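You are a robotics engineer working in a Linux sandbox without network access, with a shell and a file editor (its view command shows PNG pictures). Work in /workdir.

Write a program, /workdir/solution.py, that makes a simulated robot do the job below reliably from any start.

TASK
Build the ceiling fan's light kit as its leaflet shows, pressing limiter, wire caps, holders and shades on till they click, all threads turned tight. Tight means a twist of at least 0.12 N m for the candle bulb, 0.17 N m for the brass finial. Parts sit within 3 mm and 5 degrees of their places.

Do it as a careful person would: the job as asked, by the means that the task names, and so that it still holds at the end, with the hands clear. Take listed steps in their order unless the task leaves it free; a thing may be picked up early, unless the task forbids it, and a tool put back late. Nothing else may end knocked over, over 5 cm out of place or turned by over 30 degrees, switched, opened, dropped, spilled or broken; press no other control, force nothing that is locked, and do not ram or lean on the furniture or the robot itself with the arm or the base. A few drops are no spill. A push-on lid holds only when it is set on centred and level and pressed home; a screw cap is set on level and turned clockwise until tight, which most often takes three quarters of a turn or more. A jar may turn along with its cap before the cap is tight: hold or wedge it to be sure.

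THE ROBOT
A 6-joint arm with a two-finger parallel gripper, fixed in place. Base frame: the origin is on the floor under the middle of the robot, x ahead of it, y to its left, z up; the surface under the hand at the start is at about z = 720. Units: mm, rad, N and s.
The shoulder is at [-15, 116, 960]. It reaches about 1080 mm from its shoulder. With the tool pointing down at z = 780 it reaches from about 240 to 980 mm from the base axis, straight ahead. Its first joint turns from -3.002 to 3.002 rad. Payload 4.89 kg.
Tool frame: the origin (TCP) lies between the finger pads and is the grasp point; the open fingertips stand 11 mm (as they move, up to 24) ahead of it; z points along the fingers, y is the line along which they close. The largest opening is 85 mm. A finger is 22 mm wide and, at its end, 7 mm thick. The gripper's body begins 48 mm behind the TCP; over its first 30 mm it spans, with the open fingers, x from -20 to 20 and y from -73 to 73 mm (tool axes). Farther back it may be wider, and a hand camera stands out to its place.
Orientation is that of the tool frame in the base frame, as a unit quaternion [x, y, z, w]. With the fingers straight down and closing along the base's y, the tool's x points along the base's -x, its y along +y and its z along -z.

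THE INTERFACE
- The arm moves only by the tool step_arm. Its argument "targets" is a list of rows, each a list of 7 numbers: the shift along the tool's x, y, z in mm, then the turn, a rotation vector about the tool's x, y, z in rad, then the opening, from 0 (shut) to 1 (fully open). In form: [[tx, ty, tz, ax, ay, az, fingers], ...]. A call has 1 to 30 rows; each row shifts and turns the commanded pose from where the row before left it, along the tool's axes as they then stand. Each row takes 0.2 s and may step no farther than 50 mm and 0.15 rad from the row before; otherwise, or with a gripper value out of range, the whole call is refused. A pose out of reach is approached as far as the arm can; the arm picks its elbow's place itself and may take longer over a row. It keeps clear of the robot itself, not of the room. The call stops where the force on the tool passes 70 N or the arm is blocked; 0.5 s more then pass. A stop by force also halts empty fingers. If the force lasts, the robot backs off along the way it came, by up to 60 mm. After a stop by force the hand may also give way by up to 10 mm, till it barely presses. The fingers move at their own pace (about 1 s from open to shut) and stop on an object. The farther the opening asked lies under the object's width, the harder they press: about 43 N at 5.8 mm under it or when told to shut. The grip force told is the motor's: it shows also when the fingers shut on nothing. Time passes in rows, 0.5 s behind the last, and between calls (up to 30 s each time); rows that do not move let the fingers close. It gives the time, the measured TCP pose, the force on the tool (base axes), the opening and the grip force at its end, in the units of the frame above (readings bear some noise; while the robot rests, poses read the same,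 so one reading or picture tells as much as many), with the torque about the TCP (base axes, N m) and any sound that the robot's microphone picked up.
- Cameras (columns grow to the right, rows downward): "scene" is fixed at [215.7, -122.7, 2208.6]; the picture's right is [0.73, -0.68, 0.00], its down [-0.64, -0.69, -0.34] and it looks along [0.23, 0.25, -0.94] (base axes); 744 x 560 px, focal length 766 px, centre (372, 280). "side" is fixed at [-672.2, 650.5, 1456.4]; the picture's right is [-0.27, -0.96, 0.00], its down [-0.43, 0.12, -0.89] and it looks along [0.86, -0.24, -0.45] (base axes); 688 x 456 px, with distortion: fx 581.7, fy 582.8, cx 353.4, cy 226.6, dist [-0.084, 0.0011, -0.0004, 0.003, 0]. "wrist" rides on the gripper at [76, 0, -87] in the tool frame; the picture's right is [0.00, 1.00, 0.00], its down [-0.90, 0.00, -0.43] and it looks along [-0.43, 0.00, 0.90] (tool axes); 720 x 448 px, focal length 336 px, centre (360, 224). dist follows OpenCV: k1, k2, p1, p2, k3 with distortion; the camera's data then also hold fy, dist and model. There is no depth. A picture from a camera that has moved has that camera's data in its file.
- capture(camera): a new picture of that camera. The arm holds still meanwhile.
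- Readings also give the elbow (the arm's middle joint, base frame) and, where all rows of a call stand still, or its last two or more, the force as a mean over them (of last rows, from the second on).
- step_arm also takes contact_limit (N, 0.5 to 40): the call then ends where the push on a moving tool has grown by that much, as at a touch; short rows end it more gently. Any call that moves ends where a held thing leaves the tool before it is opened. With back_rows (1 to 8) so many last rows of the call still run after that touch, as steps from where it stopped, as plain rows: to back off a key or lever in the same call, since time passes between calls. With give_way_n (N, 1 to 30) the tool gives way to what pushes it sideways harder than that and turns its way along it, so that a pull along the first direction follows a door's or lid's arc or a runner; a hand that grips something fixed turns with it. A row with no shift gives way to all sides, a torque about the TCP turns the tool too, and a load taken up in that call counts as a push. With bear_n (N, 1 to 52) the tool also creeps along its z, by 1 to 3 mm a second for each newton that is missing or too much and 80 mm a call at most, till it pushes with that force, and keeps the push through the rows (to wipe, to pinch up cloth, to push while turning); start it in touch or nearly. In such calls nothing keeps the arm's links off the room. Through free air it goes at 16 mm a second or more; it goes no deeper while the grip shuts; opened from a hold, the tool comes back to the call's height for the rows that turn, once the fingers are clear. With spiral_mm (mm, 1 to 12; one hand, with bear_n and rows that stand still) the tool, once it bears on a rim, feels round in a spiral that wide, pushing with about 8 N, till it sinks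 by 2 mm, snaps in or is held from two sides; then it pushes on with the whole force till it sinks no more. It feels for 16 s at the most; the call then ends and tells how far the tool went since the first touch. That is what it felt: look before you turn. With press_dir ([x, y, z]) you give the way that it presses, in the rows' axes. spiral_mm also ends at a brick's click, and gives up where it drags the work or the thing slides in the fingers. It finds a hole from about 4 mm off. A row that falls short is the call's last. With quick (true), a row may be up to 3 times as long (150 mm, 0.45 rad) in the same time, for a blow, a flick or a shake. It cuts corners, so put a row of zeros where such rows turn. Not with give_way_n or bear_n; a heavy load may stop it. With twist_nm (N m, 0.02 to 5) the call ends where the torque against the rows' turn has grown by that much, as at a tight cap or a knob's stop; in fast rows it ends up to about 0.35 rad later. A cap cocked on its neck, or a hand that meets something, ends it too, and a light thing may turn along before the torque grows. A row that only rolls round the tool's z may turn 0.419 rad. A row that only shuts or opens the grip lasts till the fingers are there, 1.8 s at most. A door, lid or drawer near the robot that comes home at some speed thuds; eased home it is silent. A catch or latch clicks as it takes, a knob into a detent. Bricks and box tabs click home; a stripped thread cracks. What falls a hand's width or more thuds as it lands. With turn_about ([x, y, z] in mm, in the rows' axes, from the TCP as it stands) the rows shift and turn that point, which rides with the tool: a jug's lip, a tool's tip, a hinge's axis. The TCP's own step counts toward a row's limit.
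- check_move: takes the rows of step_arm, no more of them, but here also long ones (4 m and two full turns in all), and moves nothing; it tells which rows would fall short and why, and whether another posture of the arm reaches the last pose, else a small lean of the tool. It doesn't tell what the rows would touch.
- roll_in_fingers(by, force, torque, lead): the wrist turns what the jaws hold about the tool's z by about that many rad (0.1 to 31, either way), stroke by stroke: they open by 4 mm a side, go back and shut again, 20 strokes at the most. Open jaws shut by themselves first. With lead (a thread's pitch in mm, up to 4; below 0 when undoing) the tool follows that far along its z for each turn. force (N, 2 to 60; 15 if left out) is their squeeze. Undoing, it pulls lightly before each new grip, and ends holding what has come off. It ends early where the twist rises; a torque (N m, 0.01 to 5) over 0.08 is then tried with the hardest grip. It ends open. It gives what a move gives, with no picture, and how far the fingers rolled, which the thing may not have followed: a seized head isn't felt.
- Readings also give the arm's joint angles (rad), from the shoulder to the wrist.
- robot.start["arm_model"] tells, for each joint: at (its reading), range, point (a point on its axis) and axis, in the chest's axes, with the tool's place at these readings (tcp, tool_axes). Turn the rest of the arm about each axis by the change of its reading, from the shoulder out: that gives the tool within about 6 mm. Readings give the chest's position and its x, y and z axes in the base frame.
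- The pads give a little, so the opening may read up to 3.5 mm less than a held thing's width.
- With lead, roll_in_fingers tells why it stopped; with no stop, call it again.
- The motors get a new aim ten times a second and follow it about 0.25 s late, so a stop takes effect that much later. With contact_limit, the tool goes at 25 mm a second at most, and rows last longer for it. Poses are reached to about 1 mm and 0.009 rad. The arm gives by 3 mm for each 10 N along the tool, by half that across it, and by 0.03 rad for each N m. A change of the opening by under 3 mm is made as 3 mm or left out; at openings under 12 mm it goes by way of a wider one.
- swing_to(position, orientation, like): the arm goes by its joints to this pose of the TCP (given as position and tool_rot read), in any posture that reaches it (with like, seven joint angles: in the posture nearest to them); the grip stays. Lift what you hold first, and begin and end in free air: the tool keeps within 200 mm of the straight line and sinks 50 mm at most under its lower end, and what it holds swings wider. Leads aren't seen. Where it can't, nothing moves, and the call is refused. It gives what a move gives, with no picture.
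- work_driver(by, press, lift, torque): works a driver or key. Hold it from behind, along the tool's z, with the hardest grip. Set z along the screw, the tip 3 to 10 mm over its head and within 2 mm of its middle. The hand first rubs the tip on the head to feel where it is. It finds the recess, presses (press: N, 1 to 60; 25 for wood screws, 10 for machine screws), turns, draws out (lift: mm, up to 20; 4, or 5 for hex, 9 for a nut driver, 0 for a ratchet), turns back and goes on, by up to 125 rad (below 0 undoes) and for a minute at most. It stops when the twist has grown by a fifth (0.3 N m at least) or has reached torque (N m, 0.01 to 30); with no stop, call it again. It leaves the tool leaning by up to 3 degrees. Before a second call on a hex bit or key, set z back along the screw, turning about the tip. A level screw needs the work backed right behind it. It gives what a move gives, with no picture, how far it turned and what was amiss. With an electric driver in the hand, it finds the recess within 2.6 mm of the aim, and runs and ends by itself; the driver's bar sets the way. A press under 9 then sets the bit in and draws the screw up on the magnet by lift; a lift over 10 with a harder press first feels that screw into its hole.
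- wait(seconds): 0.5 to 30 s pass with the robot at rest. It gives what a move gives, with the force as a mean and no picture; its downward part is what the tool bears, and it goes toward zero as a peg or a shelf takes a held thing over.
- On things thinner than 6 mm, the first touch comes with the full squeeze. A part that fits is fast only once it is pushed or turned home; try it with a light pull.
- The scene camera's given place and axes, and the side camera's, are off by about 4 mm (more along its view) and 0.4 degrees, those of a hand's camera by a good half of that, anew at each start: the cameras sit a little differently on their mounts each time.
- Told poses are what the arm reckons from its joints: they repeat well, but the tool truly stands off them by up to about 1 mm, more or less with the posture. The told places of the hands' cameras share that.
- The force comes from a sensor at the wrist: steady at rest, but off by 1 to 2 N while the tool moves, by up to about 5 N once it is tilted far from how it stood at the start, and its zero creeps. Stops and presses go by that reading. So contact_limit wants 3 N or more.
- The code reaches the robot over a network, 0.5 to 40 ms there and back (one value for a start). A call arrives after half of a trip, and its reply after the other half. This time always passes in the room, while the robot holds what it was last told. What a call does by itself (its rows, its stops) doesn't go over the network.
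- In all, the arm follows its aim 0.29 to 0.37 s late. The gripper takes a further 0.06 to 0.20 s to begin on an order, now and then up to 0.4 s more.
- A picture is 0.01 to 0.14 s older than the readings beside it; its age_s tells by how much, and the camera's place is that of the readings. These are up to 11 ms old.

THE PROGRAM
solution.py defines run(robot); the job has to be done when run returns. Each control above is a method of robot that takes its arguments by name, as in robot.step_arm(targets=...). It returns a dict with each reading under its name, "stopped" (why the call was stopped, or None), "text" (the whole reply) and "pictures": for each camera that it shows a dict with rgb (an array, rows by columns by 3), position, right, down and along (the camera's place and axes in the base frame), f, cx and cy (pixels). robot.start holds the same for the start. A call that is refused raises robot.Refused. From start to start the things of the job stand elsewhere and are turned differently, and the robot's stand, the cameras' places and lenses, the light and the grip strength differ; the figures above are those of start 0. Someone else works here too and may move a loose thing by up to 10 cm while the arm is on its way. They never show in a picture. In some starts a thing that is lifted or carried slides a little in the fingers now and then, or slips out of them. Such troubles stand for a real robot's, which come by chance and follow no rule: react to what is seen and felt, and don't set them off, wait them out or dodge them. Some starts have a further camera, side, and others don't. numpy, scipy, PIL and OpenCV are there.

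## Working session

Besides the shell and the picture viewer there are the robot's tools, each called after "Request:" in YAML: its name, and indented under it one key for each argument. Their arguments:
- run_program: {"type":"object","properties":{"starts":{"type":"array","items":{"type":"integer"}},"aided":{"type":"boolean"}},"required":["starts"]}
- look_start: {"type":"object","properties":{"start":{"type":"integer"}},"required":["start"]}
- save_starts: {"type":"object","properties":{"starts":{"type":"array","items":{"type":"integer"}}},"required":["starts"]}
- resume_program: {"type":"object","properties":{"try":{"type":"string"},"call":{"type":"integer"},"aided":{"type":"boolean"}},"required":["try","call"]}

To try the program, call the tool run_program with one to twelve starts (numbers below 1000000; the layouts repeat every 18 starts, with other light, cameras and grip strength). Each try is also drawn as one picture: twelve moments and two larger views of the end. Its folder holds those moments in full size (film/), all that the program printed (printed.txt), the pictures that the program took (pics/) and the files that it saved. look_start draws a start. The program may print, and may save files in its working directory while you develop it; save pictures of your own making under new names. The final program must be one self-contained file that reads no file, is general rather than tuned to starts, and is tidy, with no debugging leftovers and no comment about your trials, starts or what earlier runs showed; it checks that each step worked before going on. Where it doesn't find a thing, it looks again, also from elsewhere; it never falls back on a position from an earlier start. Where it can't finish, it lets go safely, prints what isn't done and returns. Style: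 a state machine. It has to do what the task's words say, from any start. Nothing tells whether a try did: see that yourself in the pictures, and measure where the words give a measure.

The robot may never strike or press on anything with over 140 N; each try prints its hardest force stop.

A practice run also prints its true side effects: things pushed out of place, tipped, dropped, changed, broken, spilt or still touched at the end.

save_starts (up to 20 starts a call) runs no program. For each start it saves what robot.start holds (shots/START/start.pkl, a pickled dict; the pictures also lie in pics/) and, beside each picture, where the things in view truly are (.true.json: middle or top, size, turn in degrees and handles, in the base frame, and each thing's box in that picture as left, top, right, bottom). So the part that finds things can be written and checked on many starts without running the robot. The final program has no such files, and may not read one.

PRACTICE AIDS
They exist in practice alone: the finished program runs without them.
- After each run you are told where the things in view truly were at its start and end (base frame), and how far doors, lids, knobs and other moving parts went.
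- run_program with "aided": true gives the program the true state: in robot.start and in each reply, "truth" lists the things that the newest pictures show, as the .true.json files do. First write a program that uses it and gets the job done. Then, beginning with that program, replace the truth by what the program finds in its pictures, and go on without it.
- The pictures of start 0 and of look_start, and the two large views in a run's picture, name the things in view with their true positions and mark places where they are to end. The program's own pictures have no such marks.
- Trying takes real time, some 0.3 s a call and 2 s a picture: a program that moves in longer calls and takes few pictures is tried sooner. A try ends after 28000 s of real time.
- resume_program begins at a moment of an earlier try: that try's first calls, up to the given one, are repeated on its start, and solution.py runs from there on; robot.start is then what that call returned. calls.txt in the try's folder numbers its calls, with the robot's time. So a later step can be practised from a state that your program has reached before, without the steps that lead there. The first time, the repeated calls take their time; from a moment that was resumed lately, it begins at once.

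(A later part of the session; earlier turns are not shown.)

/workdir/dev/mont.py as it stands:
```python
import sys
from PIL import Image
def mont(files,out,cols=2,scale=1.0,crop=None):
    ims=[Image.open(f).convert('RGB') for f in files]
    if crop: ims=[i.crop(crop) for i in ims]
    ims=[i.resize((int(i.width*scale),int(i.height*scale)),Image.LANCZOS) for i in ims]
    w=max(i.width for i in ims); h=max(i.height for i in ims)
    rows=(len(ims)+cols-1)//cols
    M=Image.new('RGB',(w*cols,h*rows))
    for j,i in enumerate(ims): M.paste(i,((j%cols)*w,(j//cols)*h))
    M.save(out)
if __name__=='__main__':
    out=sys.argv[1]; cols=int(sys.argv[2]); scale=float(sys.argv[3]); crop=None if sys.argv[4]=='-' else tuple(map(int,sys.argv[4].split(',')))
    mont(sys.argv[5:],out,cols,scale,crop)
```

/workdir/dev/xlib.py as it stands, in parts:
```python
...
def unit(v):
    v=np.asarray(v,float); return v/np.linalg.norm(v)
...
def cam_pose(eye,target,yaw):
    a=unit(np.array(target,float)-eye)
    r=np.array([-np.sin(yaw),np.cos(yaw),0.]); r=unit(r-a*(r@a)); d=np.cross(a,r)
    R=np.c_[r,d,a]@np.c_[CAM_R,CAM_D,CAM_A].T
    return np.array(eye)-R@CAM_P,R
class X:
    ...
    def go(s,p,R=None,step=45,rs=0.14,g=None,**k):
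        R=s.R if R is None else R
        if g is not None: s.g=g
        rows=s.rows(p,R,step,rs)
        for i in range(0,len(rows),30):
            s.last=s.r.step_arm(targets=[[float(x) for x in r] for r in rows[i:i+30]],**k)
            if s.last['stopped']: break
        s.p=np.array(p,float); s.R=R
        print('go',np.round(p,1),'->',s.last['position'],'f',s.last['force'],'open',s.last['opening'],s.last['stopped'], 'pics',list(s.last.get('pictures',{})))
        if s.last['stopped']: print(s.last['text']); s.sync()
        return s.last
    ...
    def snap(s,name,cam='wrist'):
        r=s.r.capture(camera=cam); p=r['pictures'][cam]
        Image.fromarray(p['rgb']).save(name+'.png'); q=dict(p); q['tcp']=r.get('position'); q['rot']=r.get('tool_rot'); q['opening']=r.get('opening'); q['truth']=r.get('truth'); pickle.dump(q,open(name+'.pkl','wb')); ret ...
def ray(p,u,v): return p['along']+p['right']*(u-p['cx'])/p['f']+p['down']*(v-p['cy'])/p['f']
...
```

View /workdir/v/a.png

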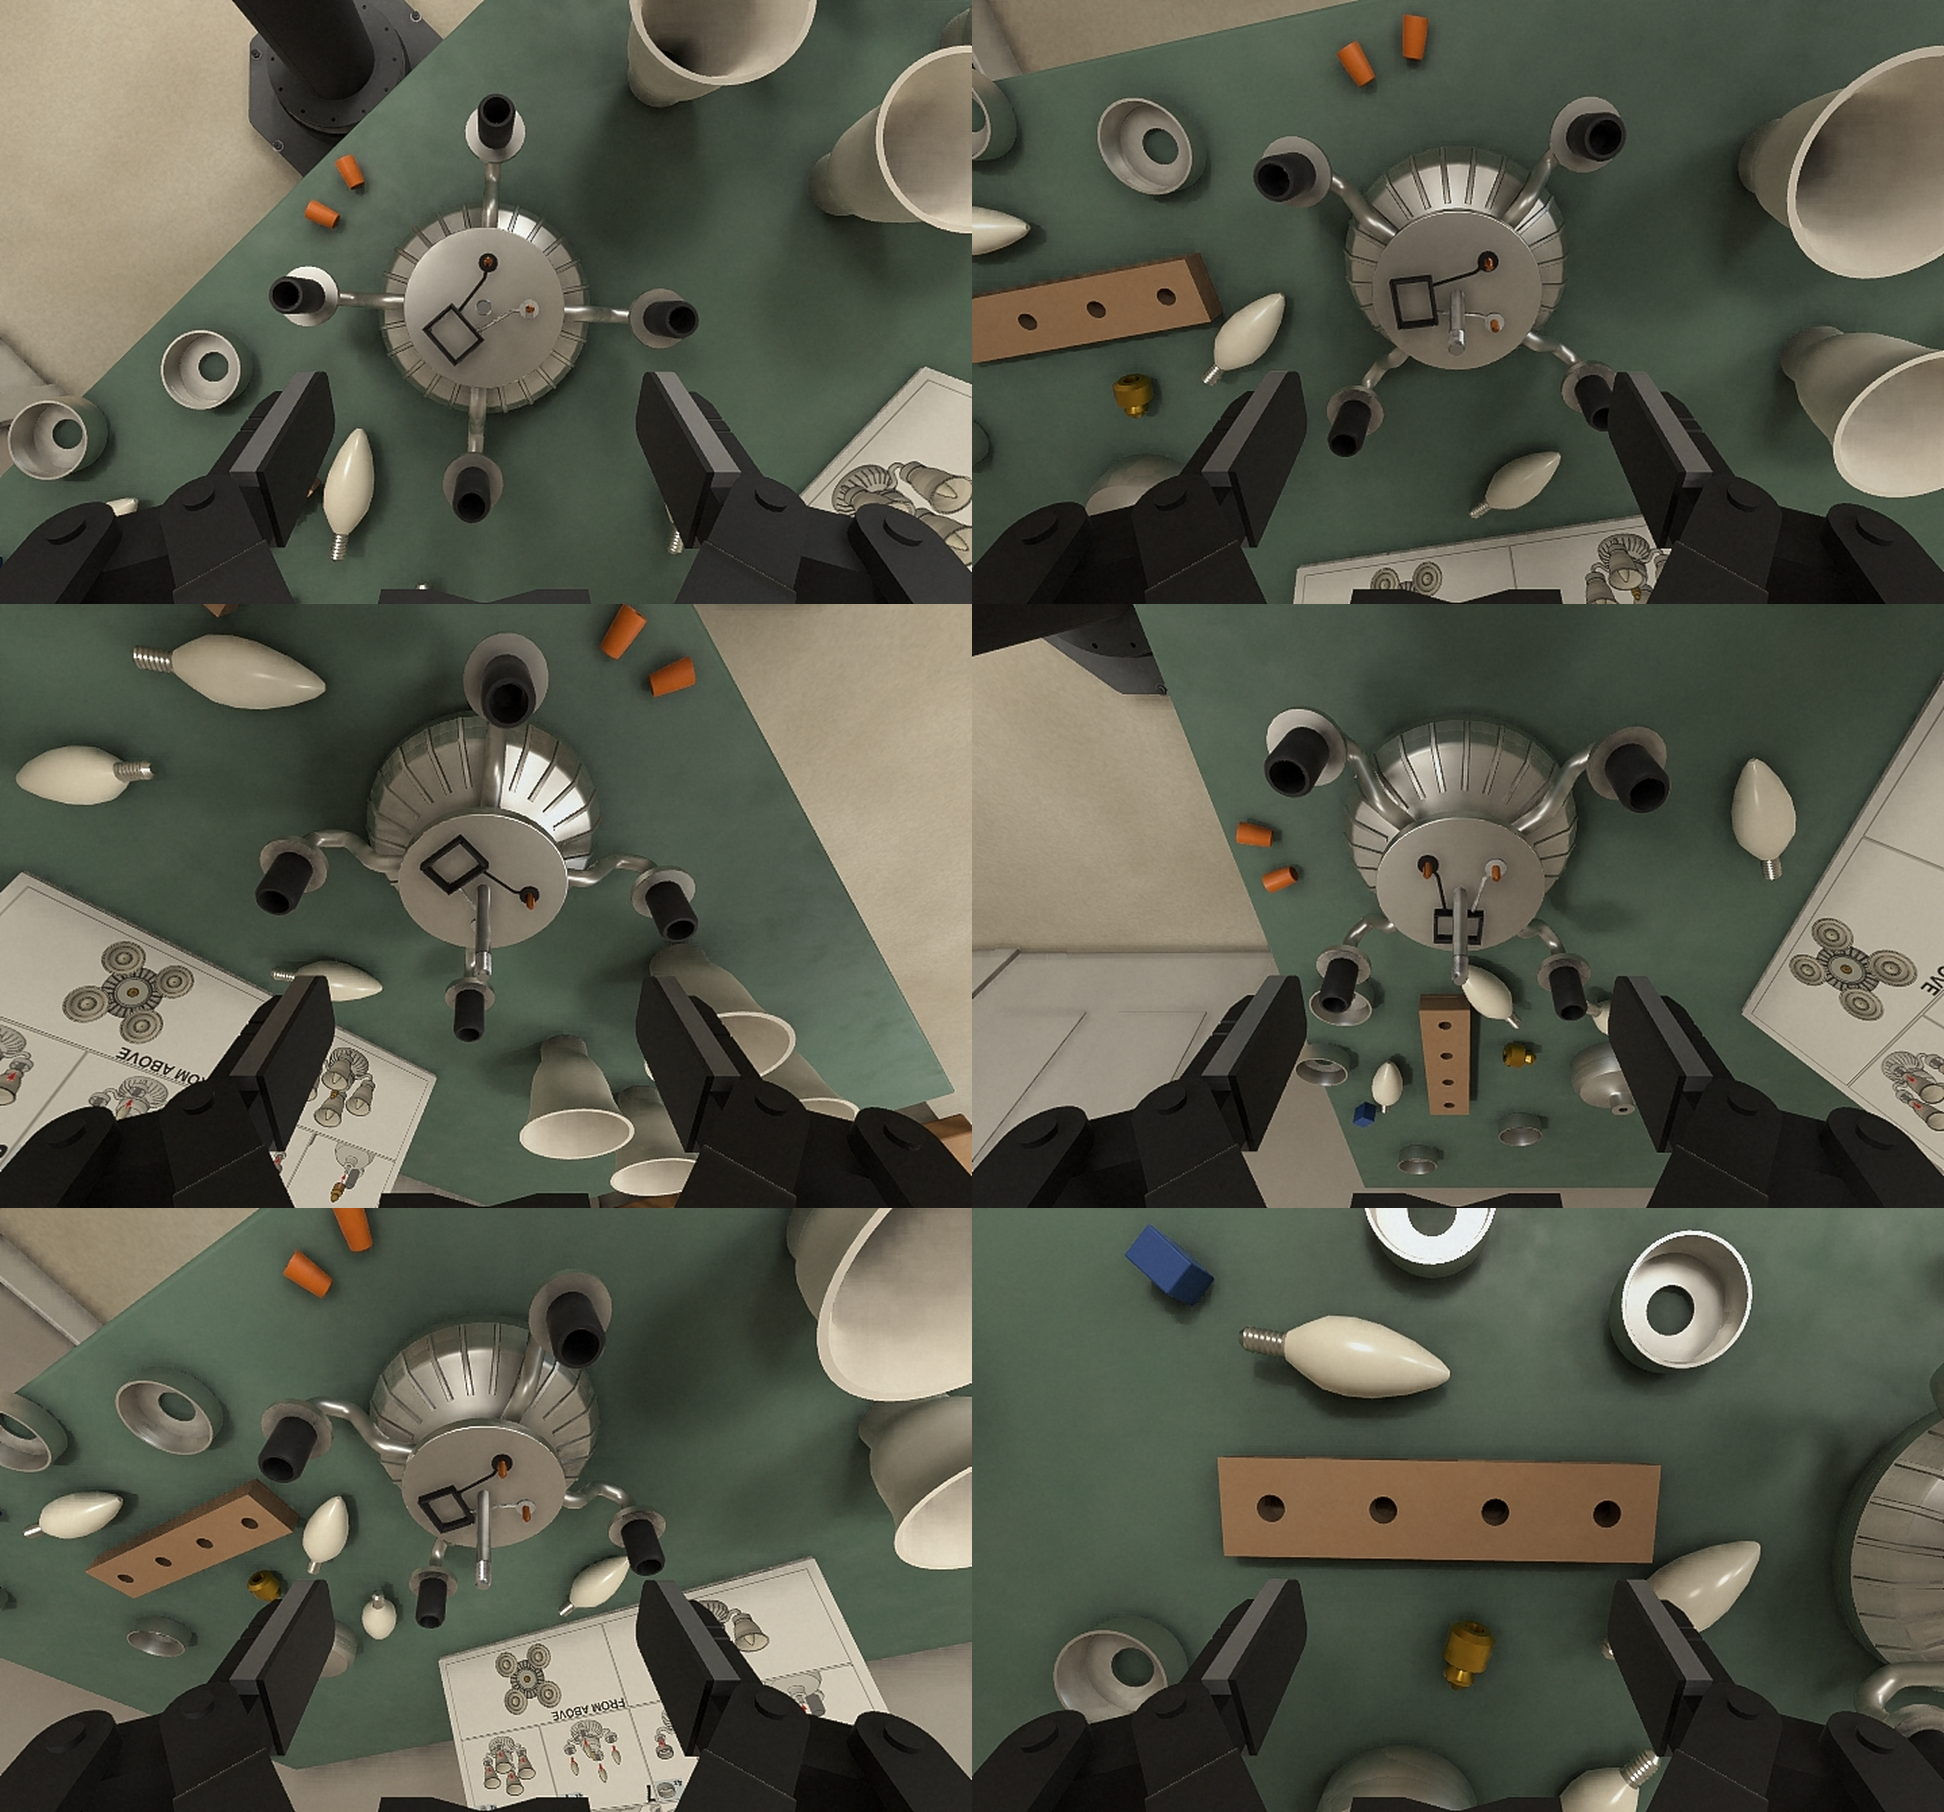

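View /workdir/v/b.png

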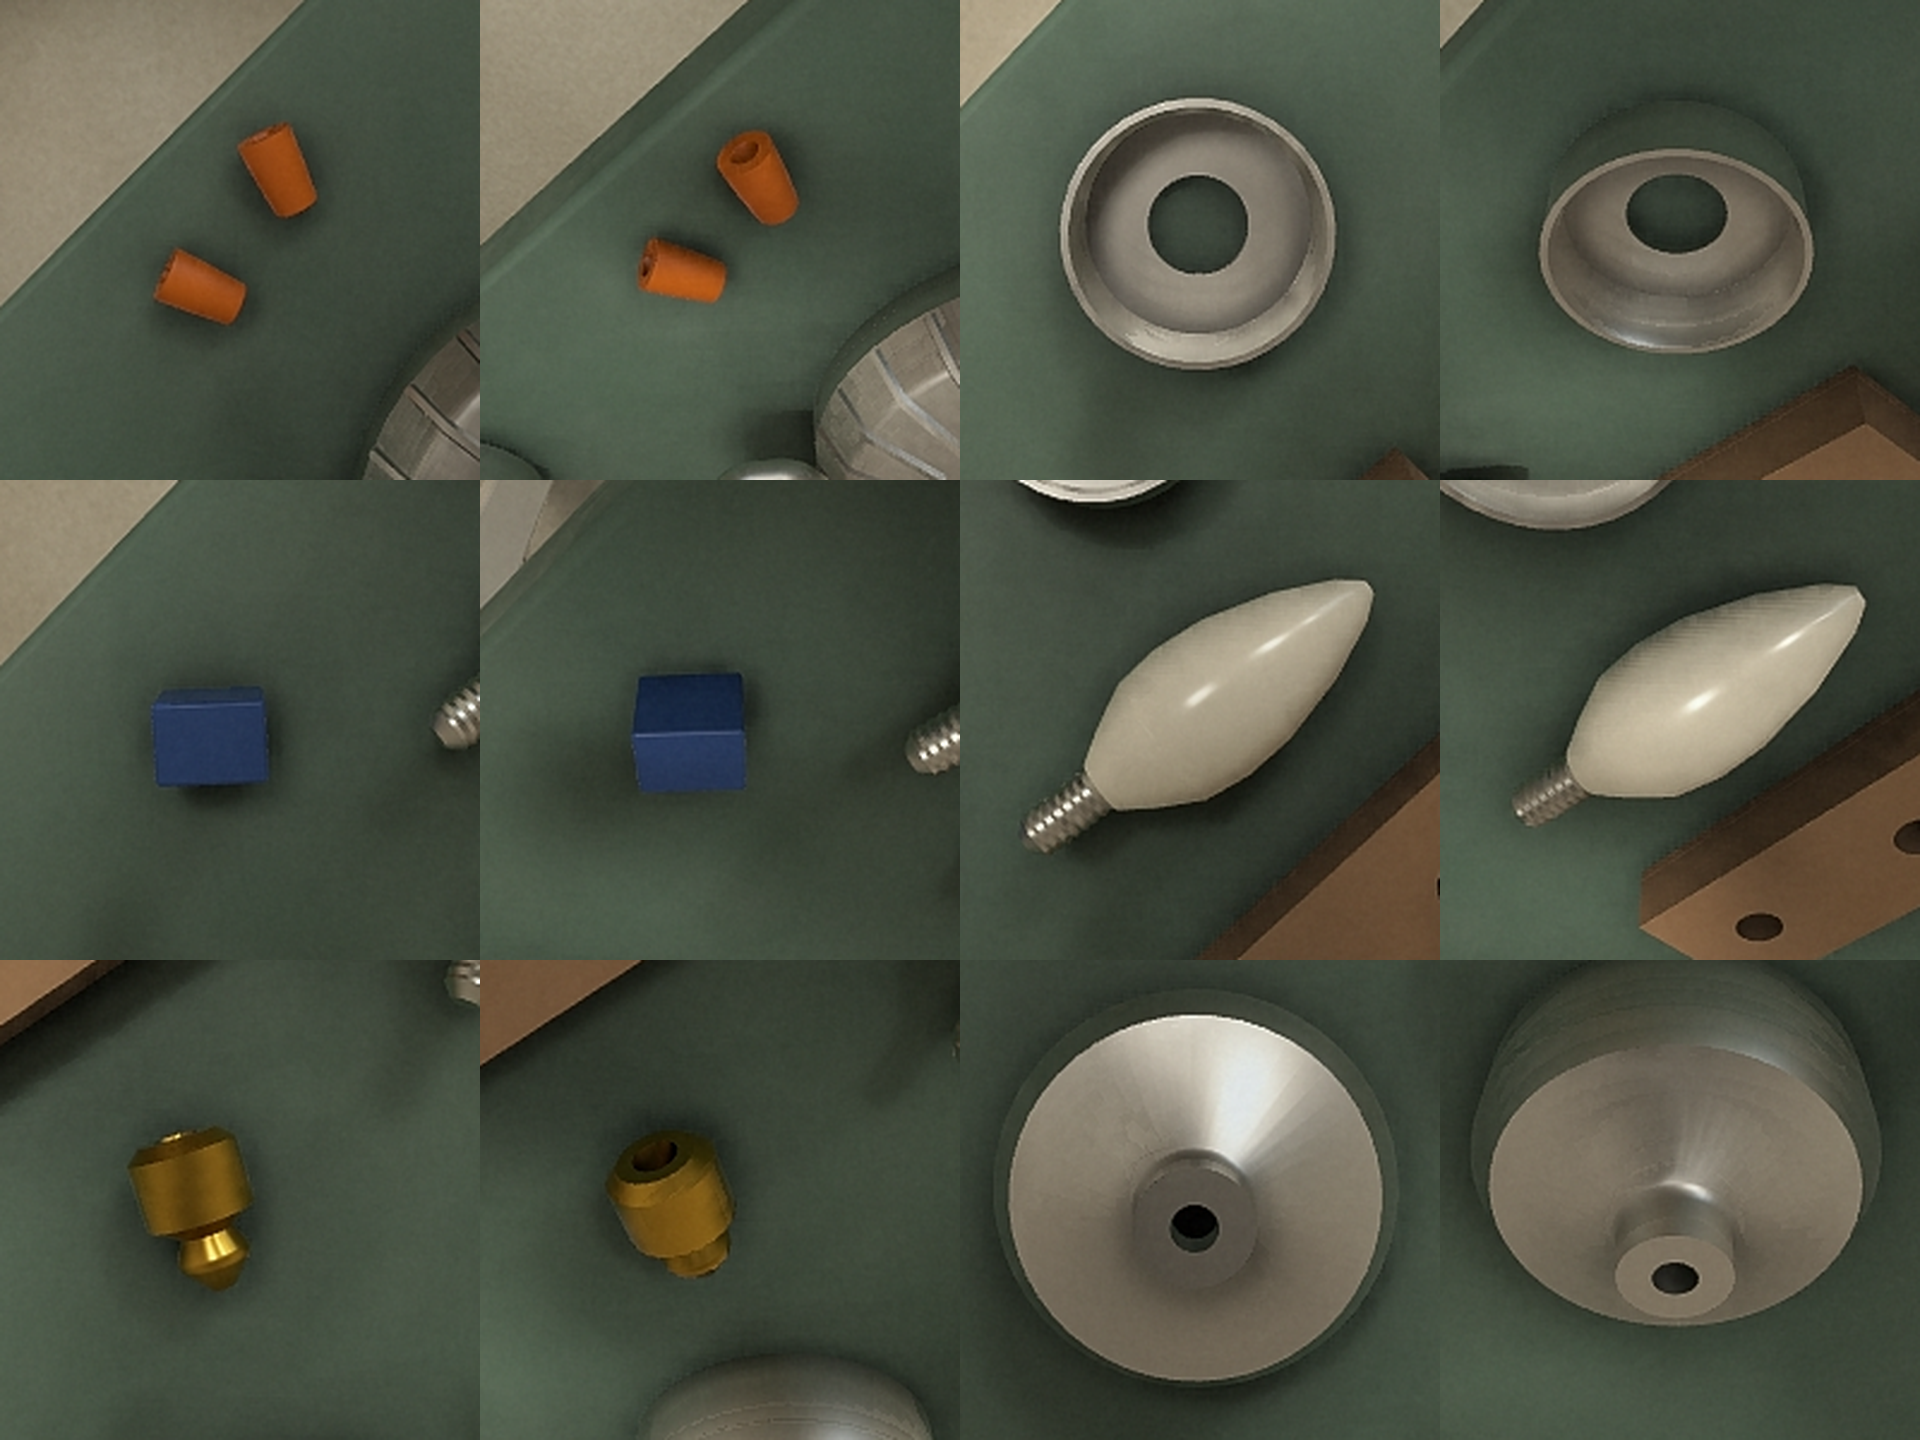

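```bash
cd /workdir
cat > dev/grid.py <<'EOF'
import sys,cv2,numpy as np
def grid(f,out,box,s,gamma=1.0):
    im=cv2.imread(f)[box[1]:box[3],box[0]:box[2]]
    im=(255*(im/255.)**gamma).astype(np.uint8)
    im=cv2.resize(im,None,fx=s,fy=s,interpolation=cv2.INTER_CUBIC)
    for u in range((box[0]+19)//20*20,box[2],20):
        x=int((u-box[0])*s); cv2.line(im,(x,0),(x,8),(0,255,255)); cv2.putText(im,str(u),(x-12,20),0,0.4,(0,255,255))
        for v in range((box[1]+19)//20*20,box[3],20): cv2.circle(im,(x,int((v-box[1])*s)),1,(0,255,255))
    for v in range((box[1]+19)//20*20,box[3],20):
        y=int((v-box[1])*s); cv2.putText(im,str(v),(2,y+4),0,0.4,(0,255,255))
    cv2.imwrite(out,im)
if __name__=='__main__': grid(sys.argv[1],sys.argv[2],tuple(map(int,sys.argv[3].split(','))),float(sys.argv[4]),float(sys.argv[5]) if len(sys.argv)>5 else 1)
EOF
R=runs/003_start0; python3 dev/grid.py $R/fit0.png v/a.png 190,60,530,400 3 0.7; python3 dev/grid.py $R/fit3.png v/b.png 200,60,540,400 3 0.7; python3 dev/mont.py v/c.png 2 1 - v/a.png v/b.png
```

```text
(no output)
```

View /workdir/v/c.png

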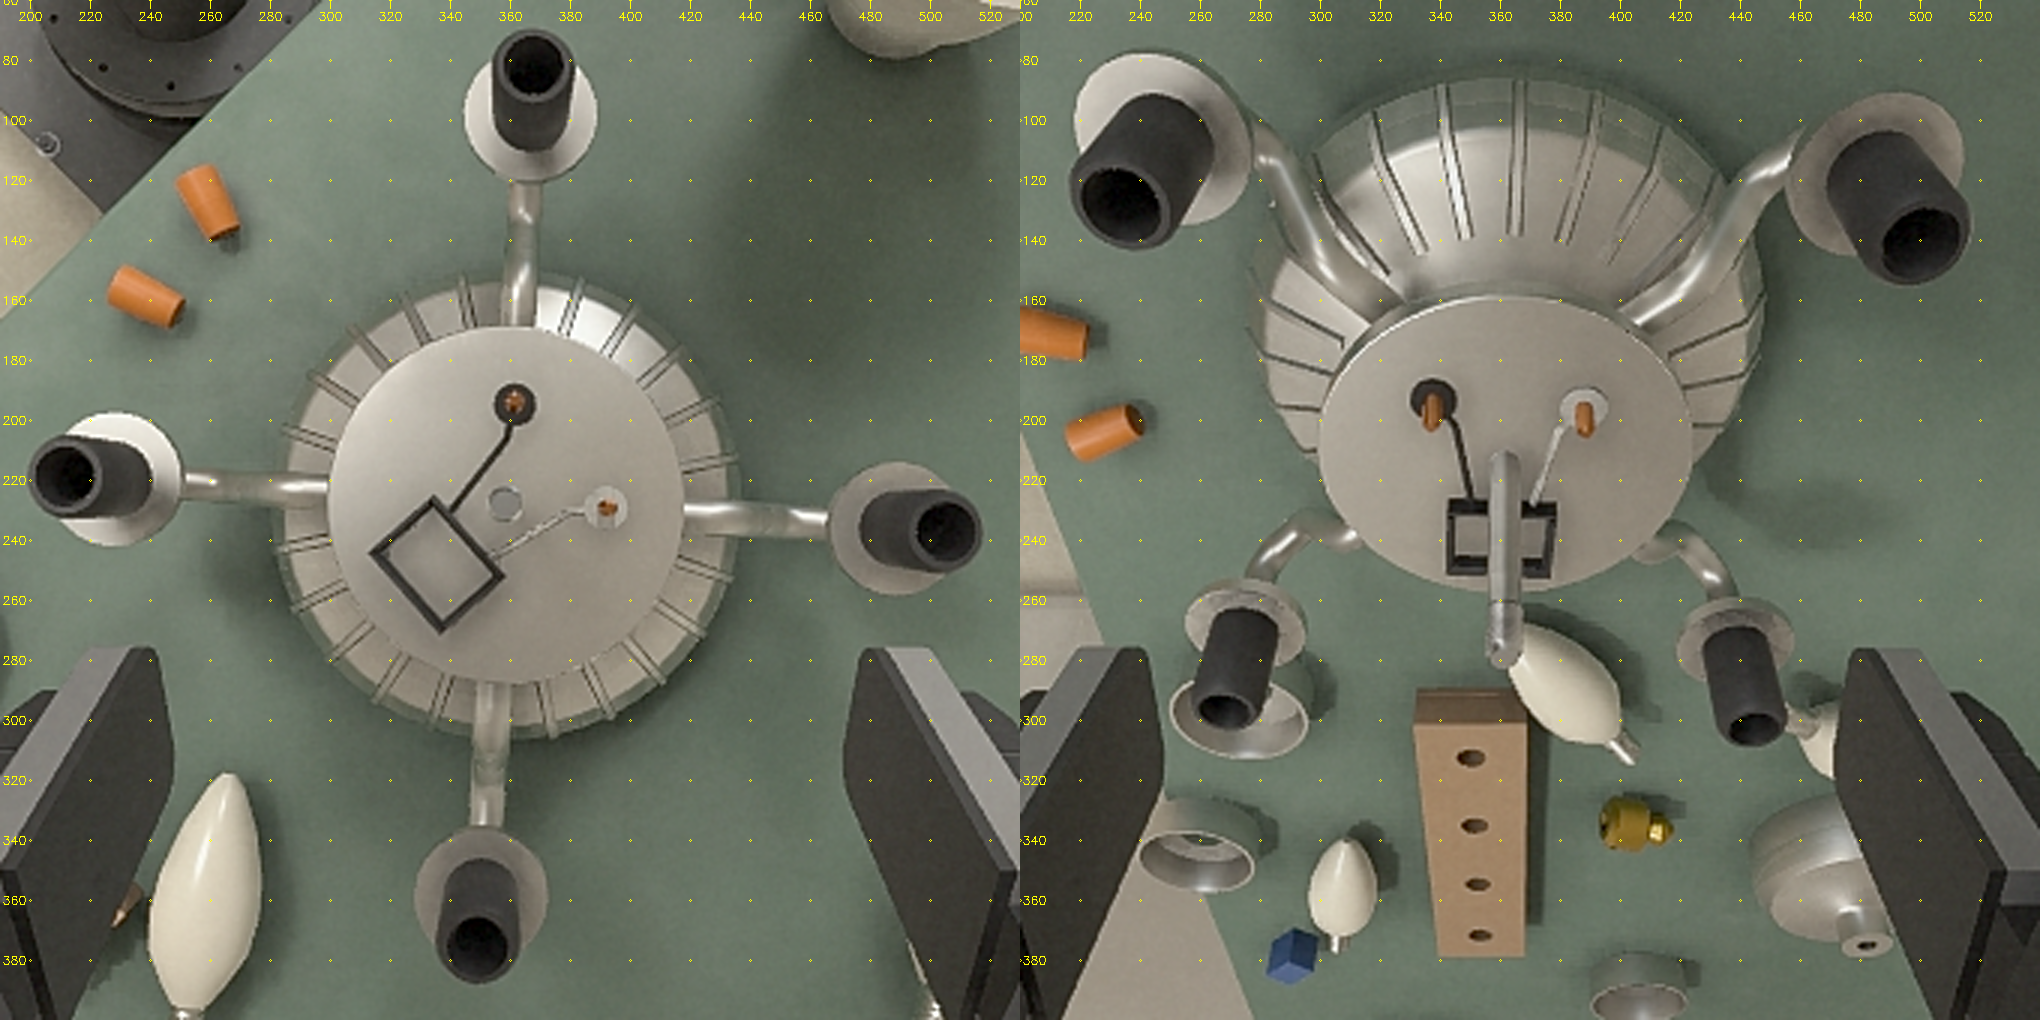

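```bash
cd /workdir; python3 -c "
import sys; sys.path.insert(0,'dev')
from xlib import *
np.set_printoptions(precision=1,suppress=True)
A=pickle.load(open('runs/003_start0/fit0.pkl','rb'));B=pickle.load(open('runs/003_start0/fit3.pkl','rb'))
def tri(a,b):
    M=np.zeros((3,3));v=np.zeros(3)
    for p,uv in ((A,(190+a[0]/3,60+a[1]/3)),(B,(200+(b[0]-1020)/3,60+b[1]/3))):
        d=unit(ray(p,*uv)); Q=np.eye(3)-np.outer(d,d); M+=Q; v+=Q@p['position']
    return np.linalg.solve(M,v)
c=tri((506,504),(1507,443)); print('plate',c)
y=np.radians(-49); R=Rot.from_euler('z',y).as_matrix()
for n,a,b in [('sock0',(533,66),(1119,203)),('sock1',(947,530),(1921,243)),('sock2',(479,947),(1757,729)),('sock3',(64,476),(1226,711)),
 ('col0',(531,114),(1164,140)),('col1',(897,528),(1876,174)),('col2',(481,892),(1736,638)),('col3',(117,479),(1245,621)),
 ('padB',(515,404),(1433,400)),('padW',(606,508),(1584,407)),('tipB',(514,402),(1431,427)),('tipW',(607,508),(1585,434)),('rod',(505,504),(1505,657)),
 ('fr1',(434,495),(1447,513)),('fr2',(505,576),(1557,515)),('fr3',(440,634),(1551,578)),('fr4',(369,552),(1446,576))]:
    P=tri(a,b); print(n,P,R.T@(P-[c[0],c[1],720]))
print('plate r',118*0.5*(A['position'][2]-c[2])/A['f'])
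print(A['truth'][:2])
"

```

```text
plate [513.6 311.6 785.3]
sock0 [402.5 318.  815.9] [-77.8 -79.6  95.9]
sock1 [519.9 421.7 817.7] [-79.   77.   97.7]
sock2 [623.3 305.1 818.6] [76.9 78.6 98.6]
sock3 [506.3 201.4 817.6] [ 78.4 -77.8  97.6]
col0 [402.6 318.4 784. ] [-77.9 -79.2  64. ]
col1 [520.4 422.2 784. ] [-79.   77.7  64. ]
col2 [624.  304.7 782.3] [77.6 78.8 62.3]
col3 [506.  200.3 781.6] [ 79.  -78.7  61.6]
padB [486.  313.8 794.8] [-19.7 -19.4  74.8]
padW [514.4 338.6 795. ] [-19.8  18.4  75. ]
tipB [486.4 313.4 805.3] [-19.2 -19.3  85.3]
tipW [514.4 337.9 805.6] [-19.3  17.9  85.6]
rod [512.9 311.3 860.5] [ -0.2  -0.6 140.5]
fr1 [510.8 292.1 800.2] [ 12.9 -14.9  80.2]
fr2 [532.7 311.3 799.3] [12.8 14.2 79.3]
fr3 [548.1 294.  799.9] [36.  14.5 79.9]
fr4 [526.  274.9 800.9] [ 35.8 -14.7  80.9]
plate r 49.83141887248621
[{'name': 'fan light fitter', 'centre': [511.0, 313.0, 791.0], 'size': [196.0, 196.0, 142.0], 'yaw': -49.0, 'tilt': 0, 'foot_top_z': [720.0, 862.0]}, {'name': 'hub cover', 'centre': [853.0, 213.0, 747.0], 'size': [94.0, 94.0, 54.0], 'yaw': 170.0, 'tilt': 0, 'foot_top_z': [720.0, 774.0], 'handles': [[853.0, 213.0, 768.0]]}]
```

```bash
cd /workdir; cat > dev/kin.py <<'EOF'
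import numpy as np
UP=np.array([0,0,1.])
SH=np.array([60.,0,960]); UPPER,FORE,SIDE,WRIST,HAND=425.,392.,134.,100.,242.1
def fk(q):
    q1,q2,q3,q4,q5,q6=q
    er=np.array([np.cos(q1),np.sin(q1),0]); el=np.cross(UP,er); d=lambda a: np.sin(a)*er+np.cos(a)*UP
    ph=q2+q3-q4+np.pi/2; w=d(ph); z=d(ph+np.pi/2)*np.sin(q5)+el*np.cos(q5)
    wc=SH+UPPER*d(q2)+FORE*d(q2+q3)+SIDE*el+WRIST*w
    x=-w*np.cos(q6)+np.cross(z,-w)*np.sin(q6)
    return wc+HAND*z,np.c_[x,np.cross(z,x),z]
def ik(p,R):
    z=R[:,2]; wc=p-HAND*z-SH; r=np.hypot(wc[0],wc[1])
    if r<SIDE+20: return None
    q1=np.arctan2(wc[1],wc[0])-np.arcsin(SIDE/r)
    er=np.array([np.cos(q1),np.sin(q1),0]); el=np.cross(UP,er)
    q5=np.arccos(z@el); ph=np.arctan2(z@er,z[2])%(2*np.pi)-np.pi/2
    w=np.sin(ph)*er+np.cos(ph)*UP; a=wc-WRIST*w; ar,az=a@er,a[2]
    c=(ar*ar+az*az-UPPER**2-FORE**2)/(2*UPPER*FORE)
    if abs(c)>1: return None
    q3=np.arccos(c); q2=np.arctan2(ar,az)-np.arctan2(FORE*np.sin(q3),UPPER+FORE*c)
    return np.array([q1,q2,q3,q2+q3+np.pi/2-ph,q5,np.arctan2(R[:,0]@np.cross(z,-w),-R[:,0]@w)])
EOF
python3 -c "
import sys; sys.path.insert(0,'dev')
from xlib import *; from kin import *
np.set_printoptions(precision=3,suppress=True)
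for i in range(0,18,3):
    s=pickle.load(open(f'shots/{i}/start.pkl','rb')); q=np.delete(s['joint angles'],2)
    p,R=fk(q); print(p-s['position'], ik(np.array(s['position']),Rot.from_quat(s['tool_rot']).as_matrix())-q)
print(pickle.load(open(f'shots/1/start.pkl','rb'))['pictures']['side']['along'])
"
cat > dev/e2.py <<'EOF'
def view(x,name,t,yw,el,dist,aim=0.0,roll=0.0,via=None):
    t=np.array(t,float); e=np.radians(el); dd=np.array([np.cos(yw)*np.cos(e),np.sin(yw)*np.cos(e),-np.sin(e)])
    p,R=cam_pose(t-dd*dist,t,yw+roll)
    q=ik(p,R)
    if q is None or abs(q[5])>3.0 or q[2]<0.15: print('skip',name); return
    goj(x,p,R,via); x.last=x.r.step_arm(targets=[[0,0,0,0,0,0,x.g]]*2); x.snap(name)
def goj(x,p,R,via=None):
    q0=ik(x.p,x.R); q1=ik(p,R); p0=x.p.copy()
    if via: x.go([p0[0],p0[1],max(via,p0[2])]); p0=x.p.copy(); pt=np.array([p[0],p[1],max(via,p[2])])
    else: pt=p
    n=int(np.ceil(np.abs(q1-q0).max()/1.5))
    for i in range(1,n+1):
        x.go(p0+(pt-p0)*i/n,fk(q0+(q1-q0)*i/n)[1])
    if via: x.go(p,R)
def run(robot):
    x=X(robot)
    f=np.array([511,313,795.]); k=0
    for yw in np.radians([-130,-85,-40,5,50,95,140,185]):
        for el,dist in ((88,215),(64,215),(42,235)):
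            view(x,'F%02d'%k,f,yw,el,dist); k+=1
    y=np.radians(-49)
    s=f+np.array([np.cos(y+np.pi/4),np.sin(y+np.pi/4),0])*110+[0,0,15]
    for k,(yw,el) in enumerate([(0,88),(0,60),(1.5,50),(-1.5,50),(2.9,50)]):
        view(x,'S%02d'%k,s,yw,el,135+(15 if yw==0 else 0),via=920)
    for name,t,d in [('C',(425,200,727),140),('H',(558,105,730),150),('L',(709,-65,730),130),('B',(684,15,738),150),('R',(700,102,740),190),('N',(745,169,732),140),('V',(853,213,750),170),('G',(330,449,790),230)]:
        for k,(yw,el) in enumerate([(0,88),(0.1,55),(1.6,52),(-1.5,52),(2.7,60)]):
            if name=='C' and k==3: el=75
            view(x,'%s%02d'%(name,k),t,yw,el,d,via=930 if k==0 else None)
EOF
cat dev/xlib.py dev/kin.py dev/e2.py > solution.py
```

```text
[-0.099 -0.297 -0.155] [ 0.     0.    -0.     0.001 -0.001  0.   ]
[ 0.265 -0.707 -1.127] [ 0.001 -0.001 -0.001  0.    -0.001  0.001]
[0.083 0.093 0.408] [-0.    -0.     0.002  0.002 -0.    -0.   ]
[ 0.268 -0.008  0.872] [-0.     0.     0.002  0.001 -0.    -0.   ]
[-0.    -0.464 -0.574] [ 0.001 -0.    -0.001 -0.001 -0.     0.001]
[-0.06   0.581  0.315] [-0.001  0.001 -0.    -0.002 -0.     0.001]
[ 0.865 -0.336 -0.374]
```

```bash
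cd /workdir; python3 - <<'EOF'
s=open('dev/e2.py').read()
s=s.replace("    q=ik(p,R)\n","    while p[2]<(772 if name[0] in 'CHLBRN' else 800 if name[0]=='V' else 845 if name[0] in 'SG' else 890):\n        dist+=4; p,R=cam_pose(t-dd*dist,t,yw+roll)\n    q=ik(p,R)\n",1)
open('dev/e2.py','w').write(s)
EOF
cat dev/xlib.py dev/kin.py dev/e2.py > solution.py; sed -i "s/        print('go',/        if 0: print('go',/" solution.py
```

```text
(no output)
```

Request:
run_program:
  starts: [0]

```text
start 0: the program ran to its end; ended at 369 s after 280 calls; force stops 0; side effects: none; picture: runs/004_start0/film.png
truly, at the start (base frame, mm): fan light fitter middle [511.0, 313.0, 791.0], turned -49.0 degrees; hub cover middle [853.0, 213.0, 747.0], turned 170.0 degrees; shade holder middle [558.0, 105.0, 730.0], turned -49.0 degrees; candle bulb middle [645.0, 464.0, 738.0], turned 163.0 degrees; glass shade middle [304.0, 694.0, 768.0], turned -138.0 degrees; shade holder middle [609.0, -7.0, 730.0], turned -41.0 degrees; candle bulb middle [649.0, 213.0, 738.0], turned 171.0 degrees; glass shade middle [414.0, 591.0, 768.0], turned 175.0 degrees; shade holder middle [858.0, -130.0, 730.0], turned -92.0 degrees; candle bulb middle [759.0, 275.0, 738.0], turned 9.0 degrees; glass shade middle [330.0, 449.0, 768.0], turned -42.0 degrees; shade holder middle [888.0, 43.0, 730.0], turned 15.0 degrees; candle bulb middle [684.0, 15.0, 738.0], turned 127.0 degrees; glass shade middle [216.0, 565.0, 768.0], turned 152.0 degrees; wire cap middle [409.0, 211.0, 727.0], turned 26.0 degrees; wire cap middle [441.0, 189.0, 727.0], turned 64.0 degrees
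truly, at the end (base frame, mm): fan light fitter middle [513.0, 317.0, 791.0], turned -47.0 degrees; hub cover middle [853.0, 213.0, 747.0], turned 170.0 degrees; shade holder middle [558.0, 105.0, 730.0], turned -49.0 degrees; candle bulb middle [645.0, 464.0, 738.0], turned 163.0 degrees; glass shade middle [304.0, 694.0, 768.0], turned -138.0 degrees; shade holder middle [609.0, -7.0, 730.0], turned -41.0 degrees; candle bulb middle [649.0, 213.0, 738.0], turned 171.0 degrees; glass shade middle [414.0, 591.0, 768.0], turned 175.0 degrees; shade holder middle [858.0, -130.0, 730.0], turned -92.0 degrees; candle bulb middle [759.0, 275.0, 738.0], turned 9.0 degrees; glass shade middle [330.0, 449.0, 768.0], turned -42.0 degrees; shade holder middle [888.0, 43.0, 730.0], turned 15.0 degrees; candle bulb middle [684.0, 15.0, 738.0], turned 127.0 degrees; glass shade middle [216.0, 565.0, 768.0], turned 152.0 degrees; wire cap middle [409.0, 211.0, 727.0], turned 26.0 degrees; wire cap middle [441.0, 189.0, 727.0], turned 64.0 degrees
skip L04
skip V00
```

```bash
cd /workdir; R=runs/004_start0; python3 dev/mont.py v/a.png 5 0.55 - $R/F0[0-5].png $R/F2[1-3].png $R/S0*.png $R/C0*.png $R/G00.png
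```

```text
(no output)
```

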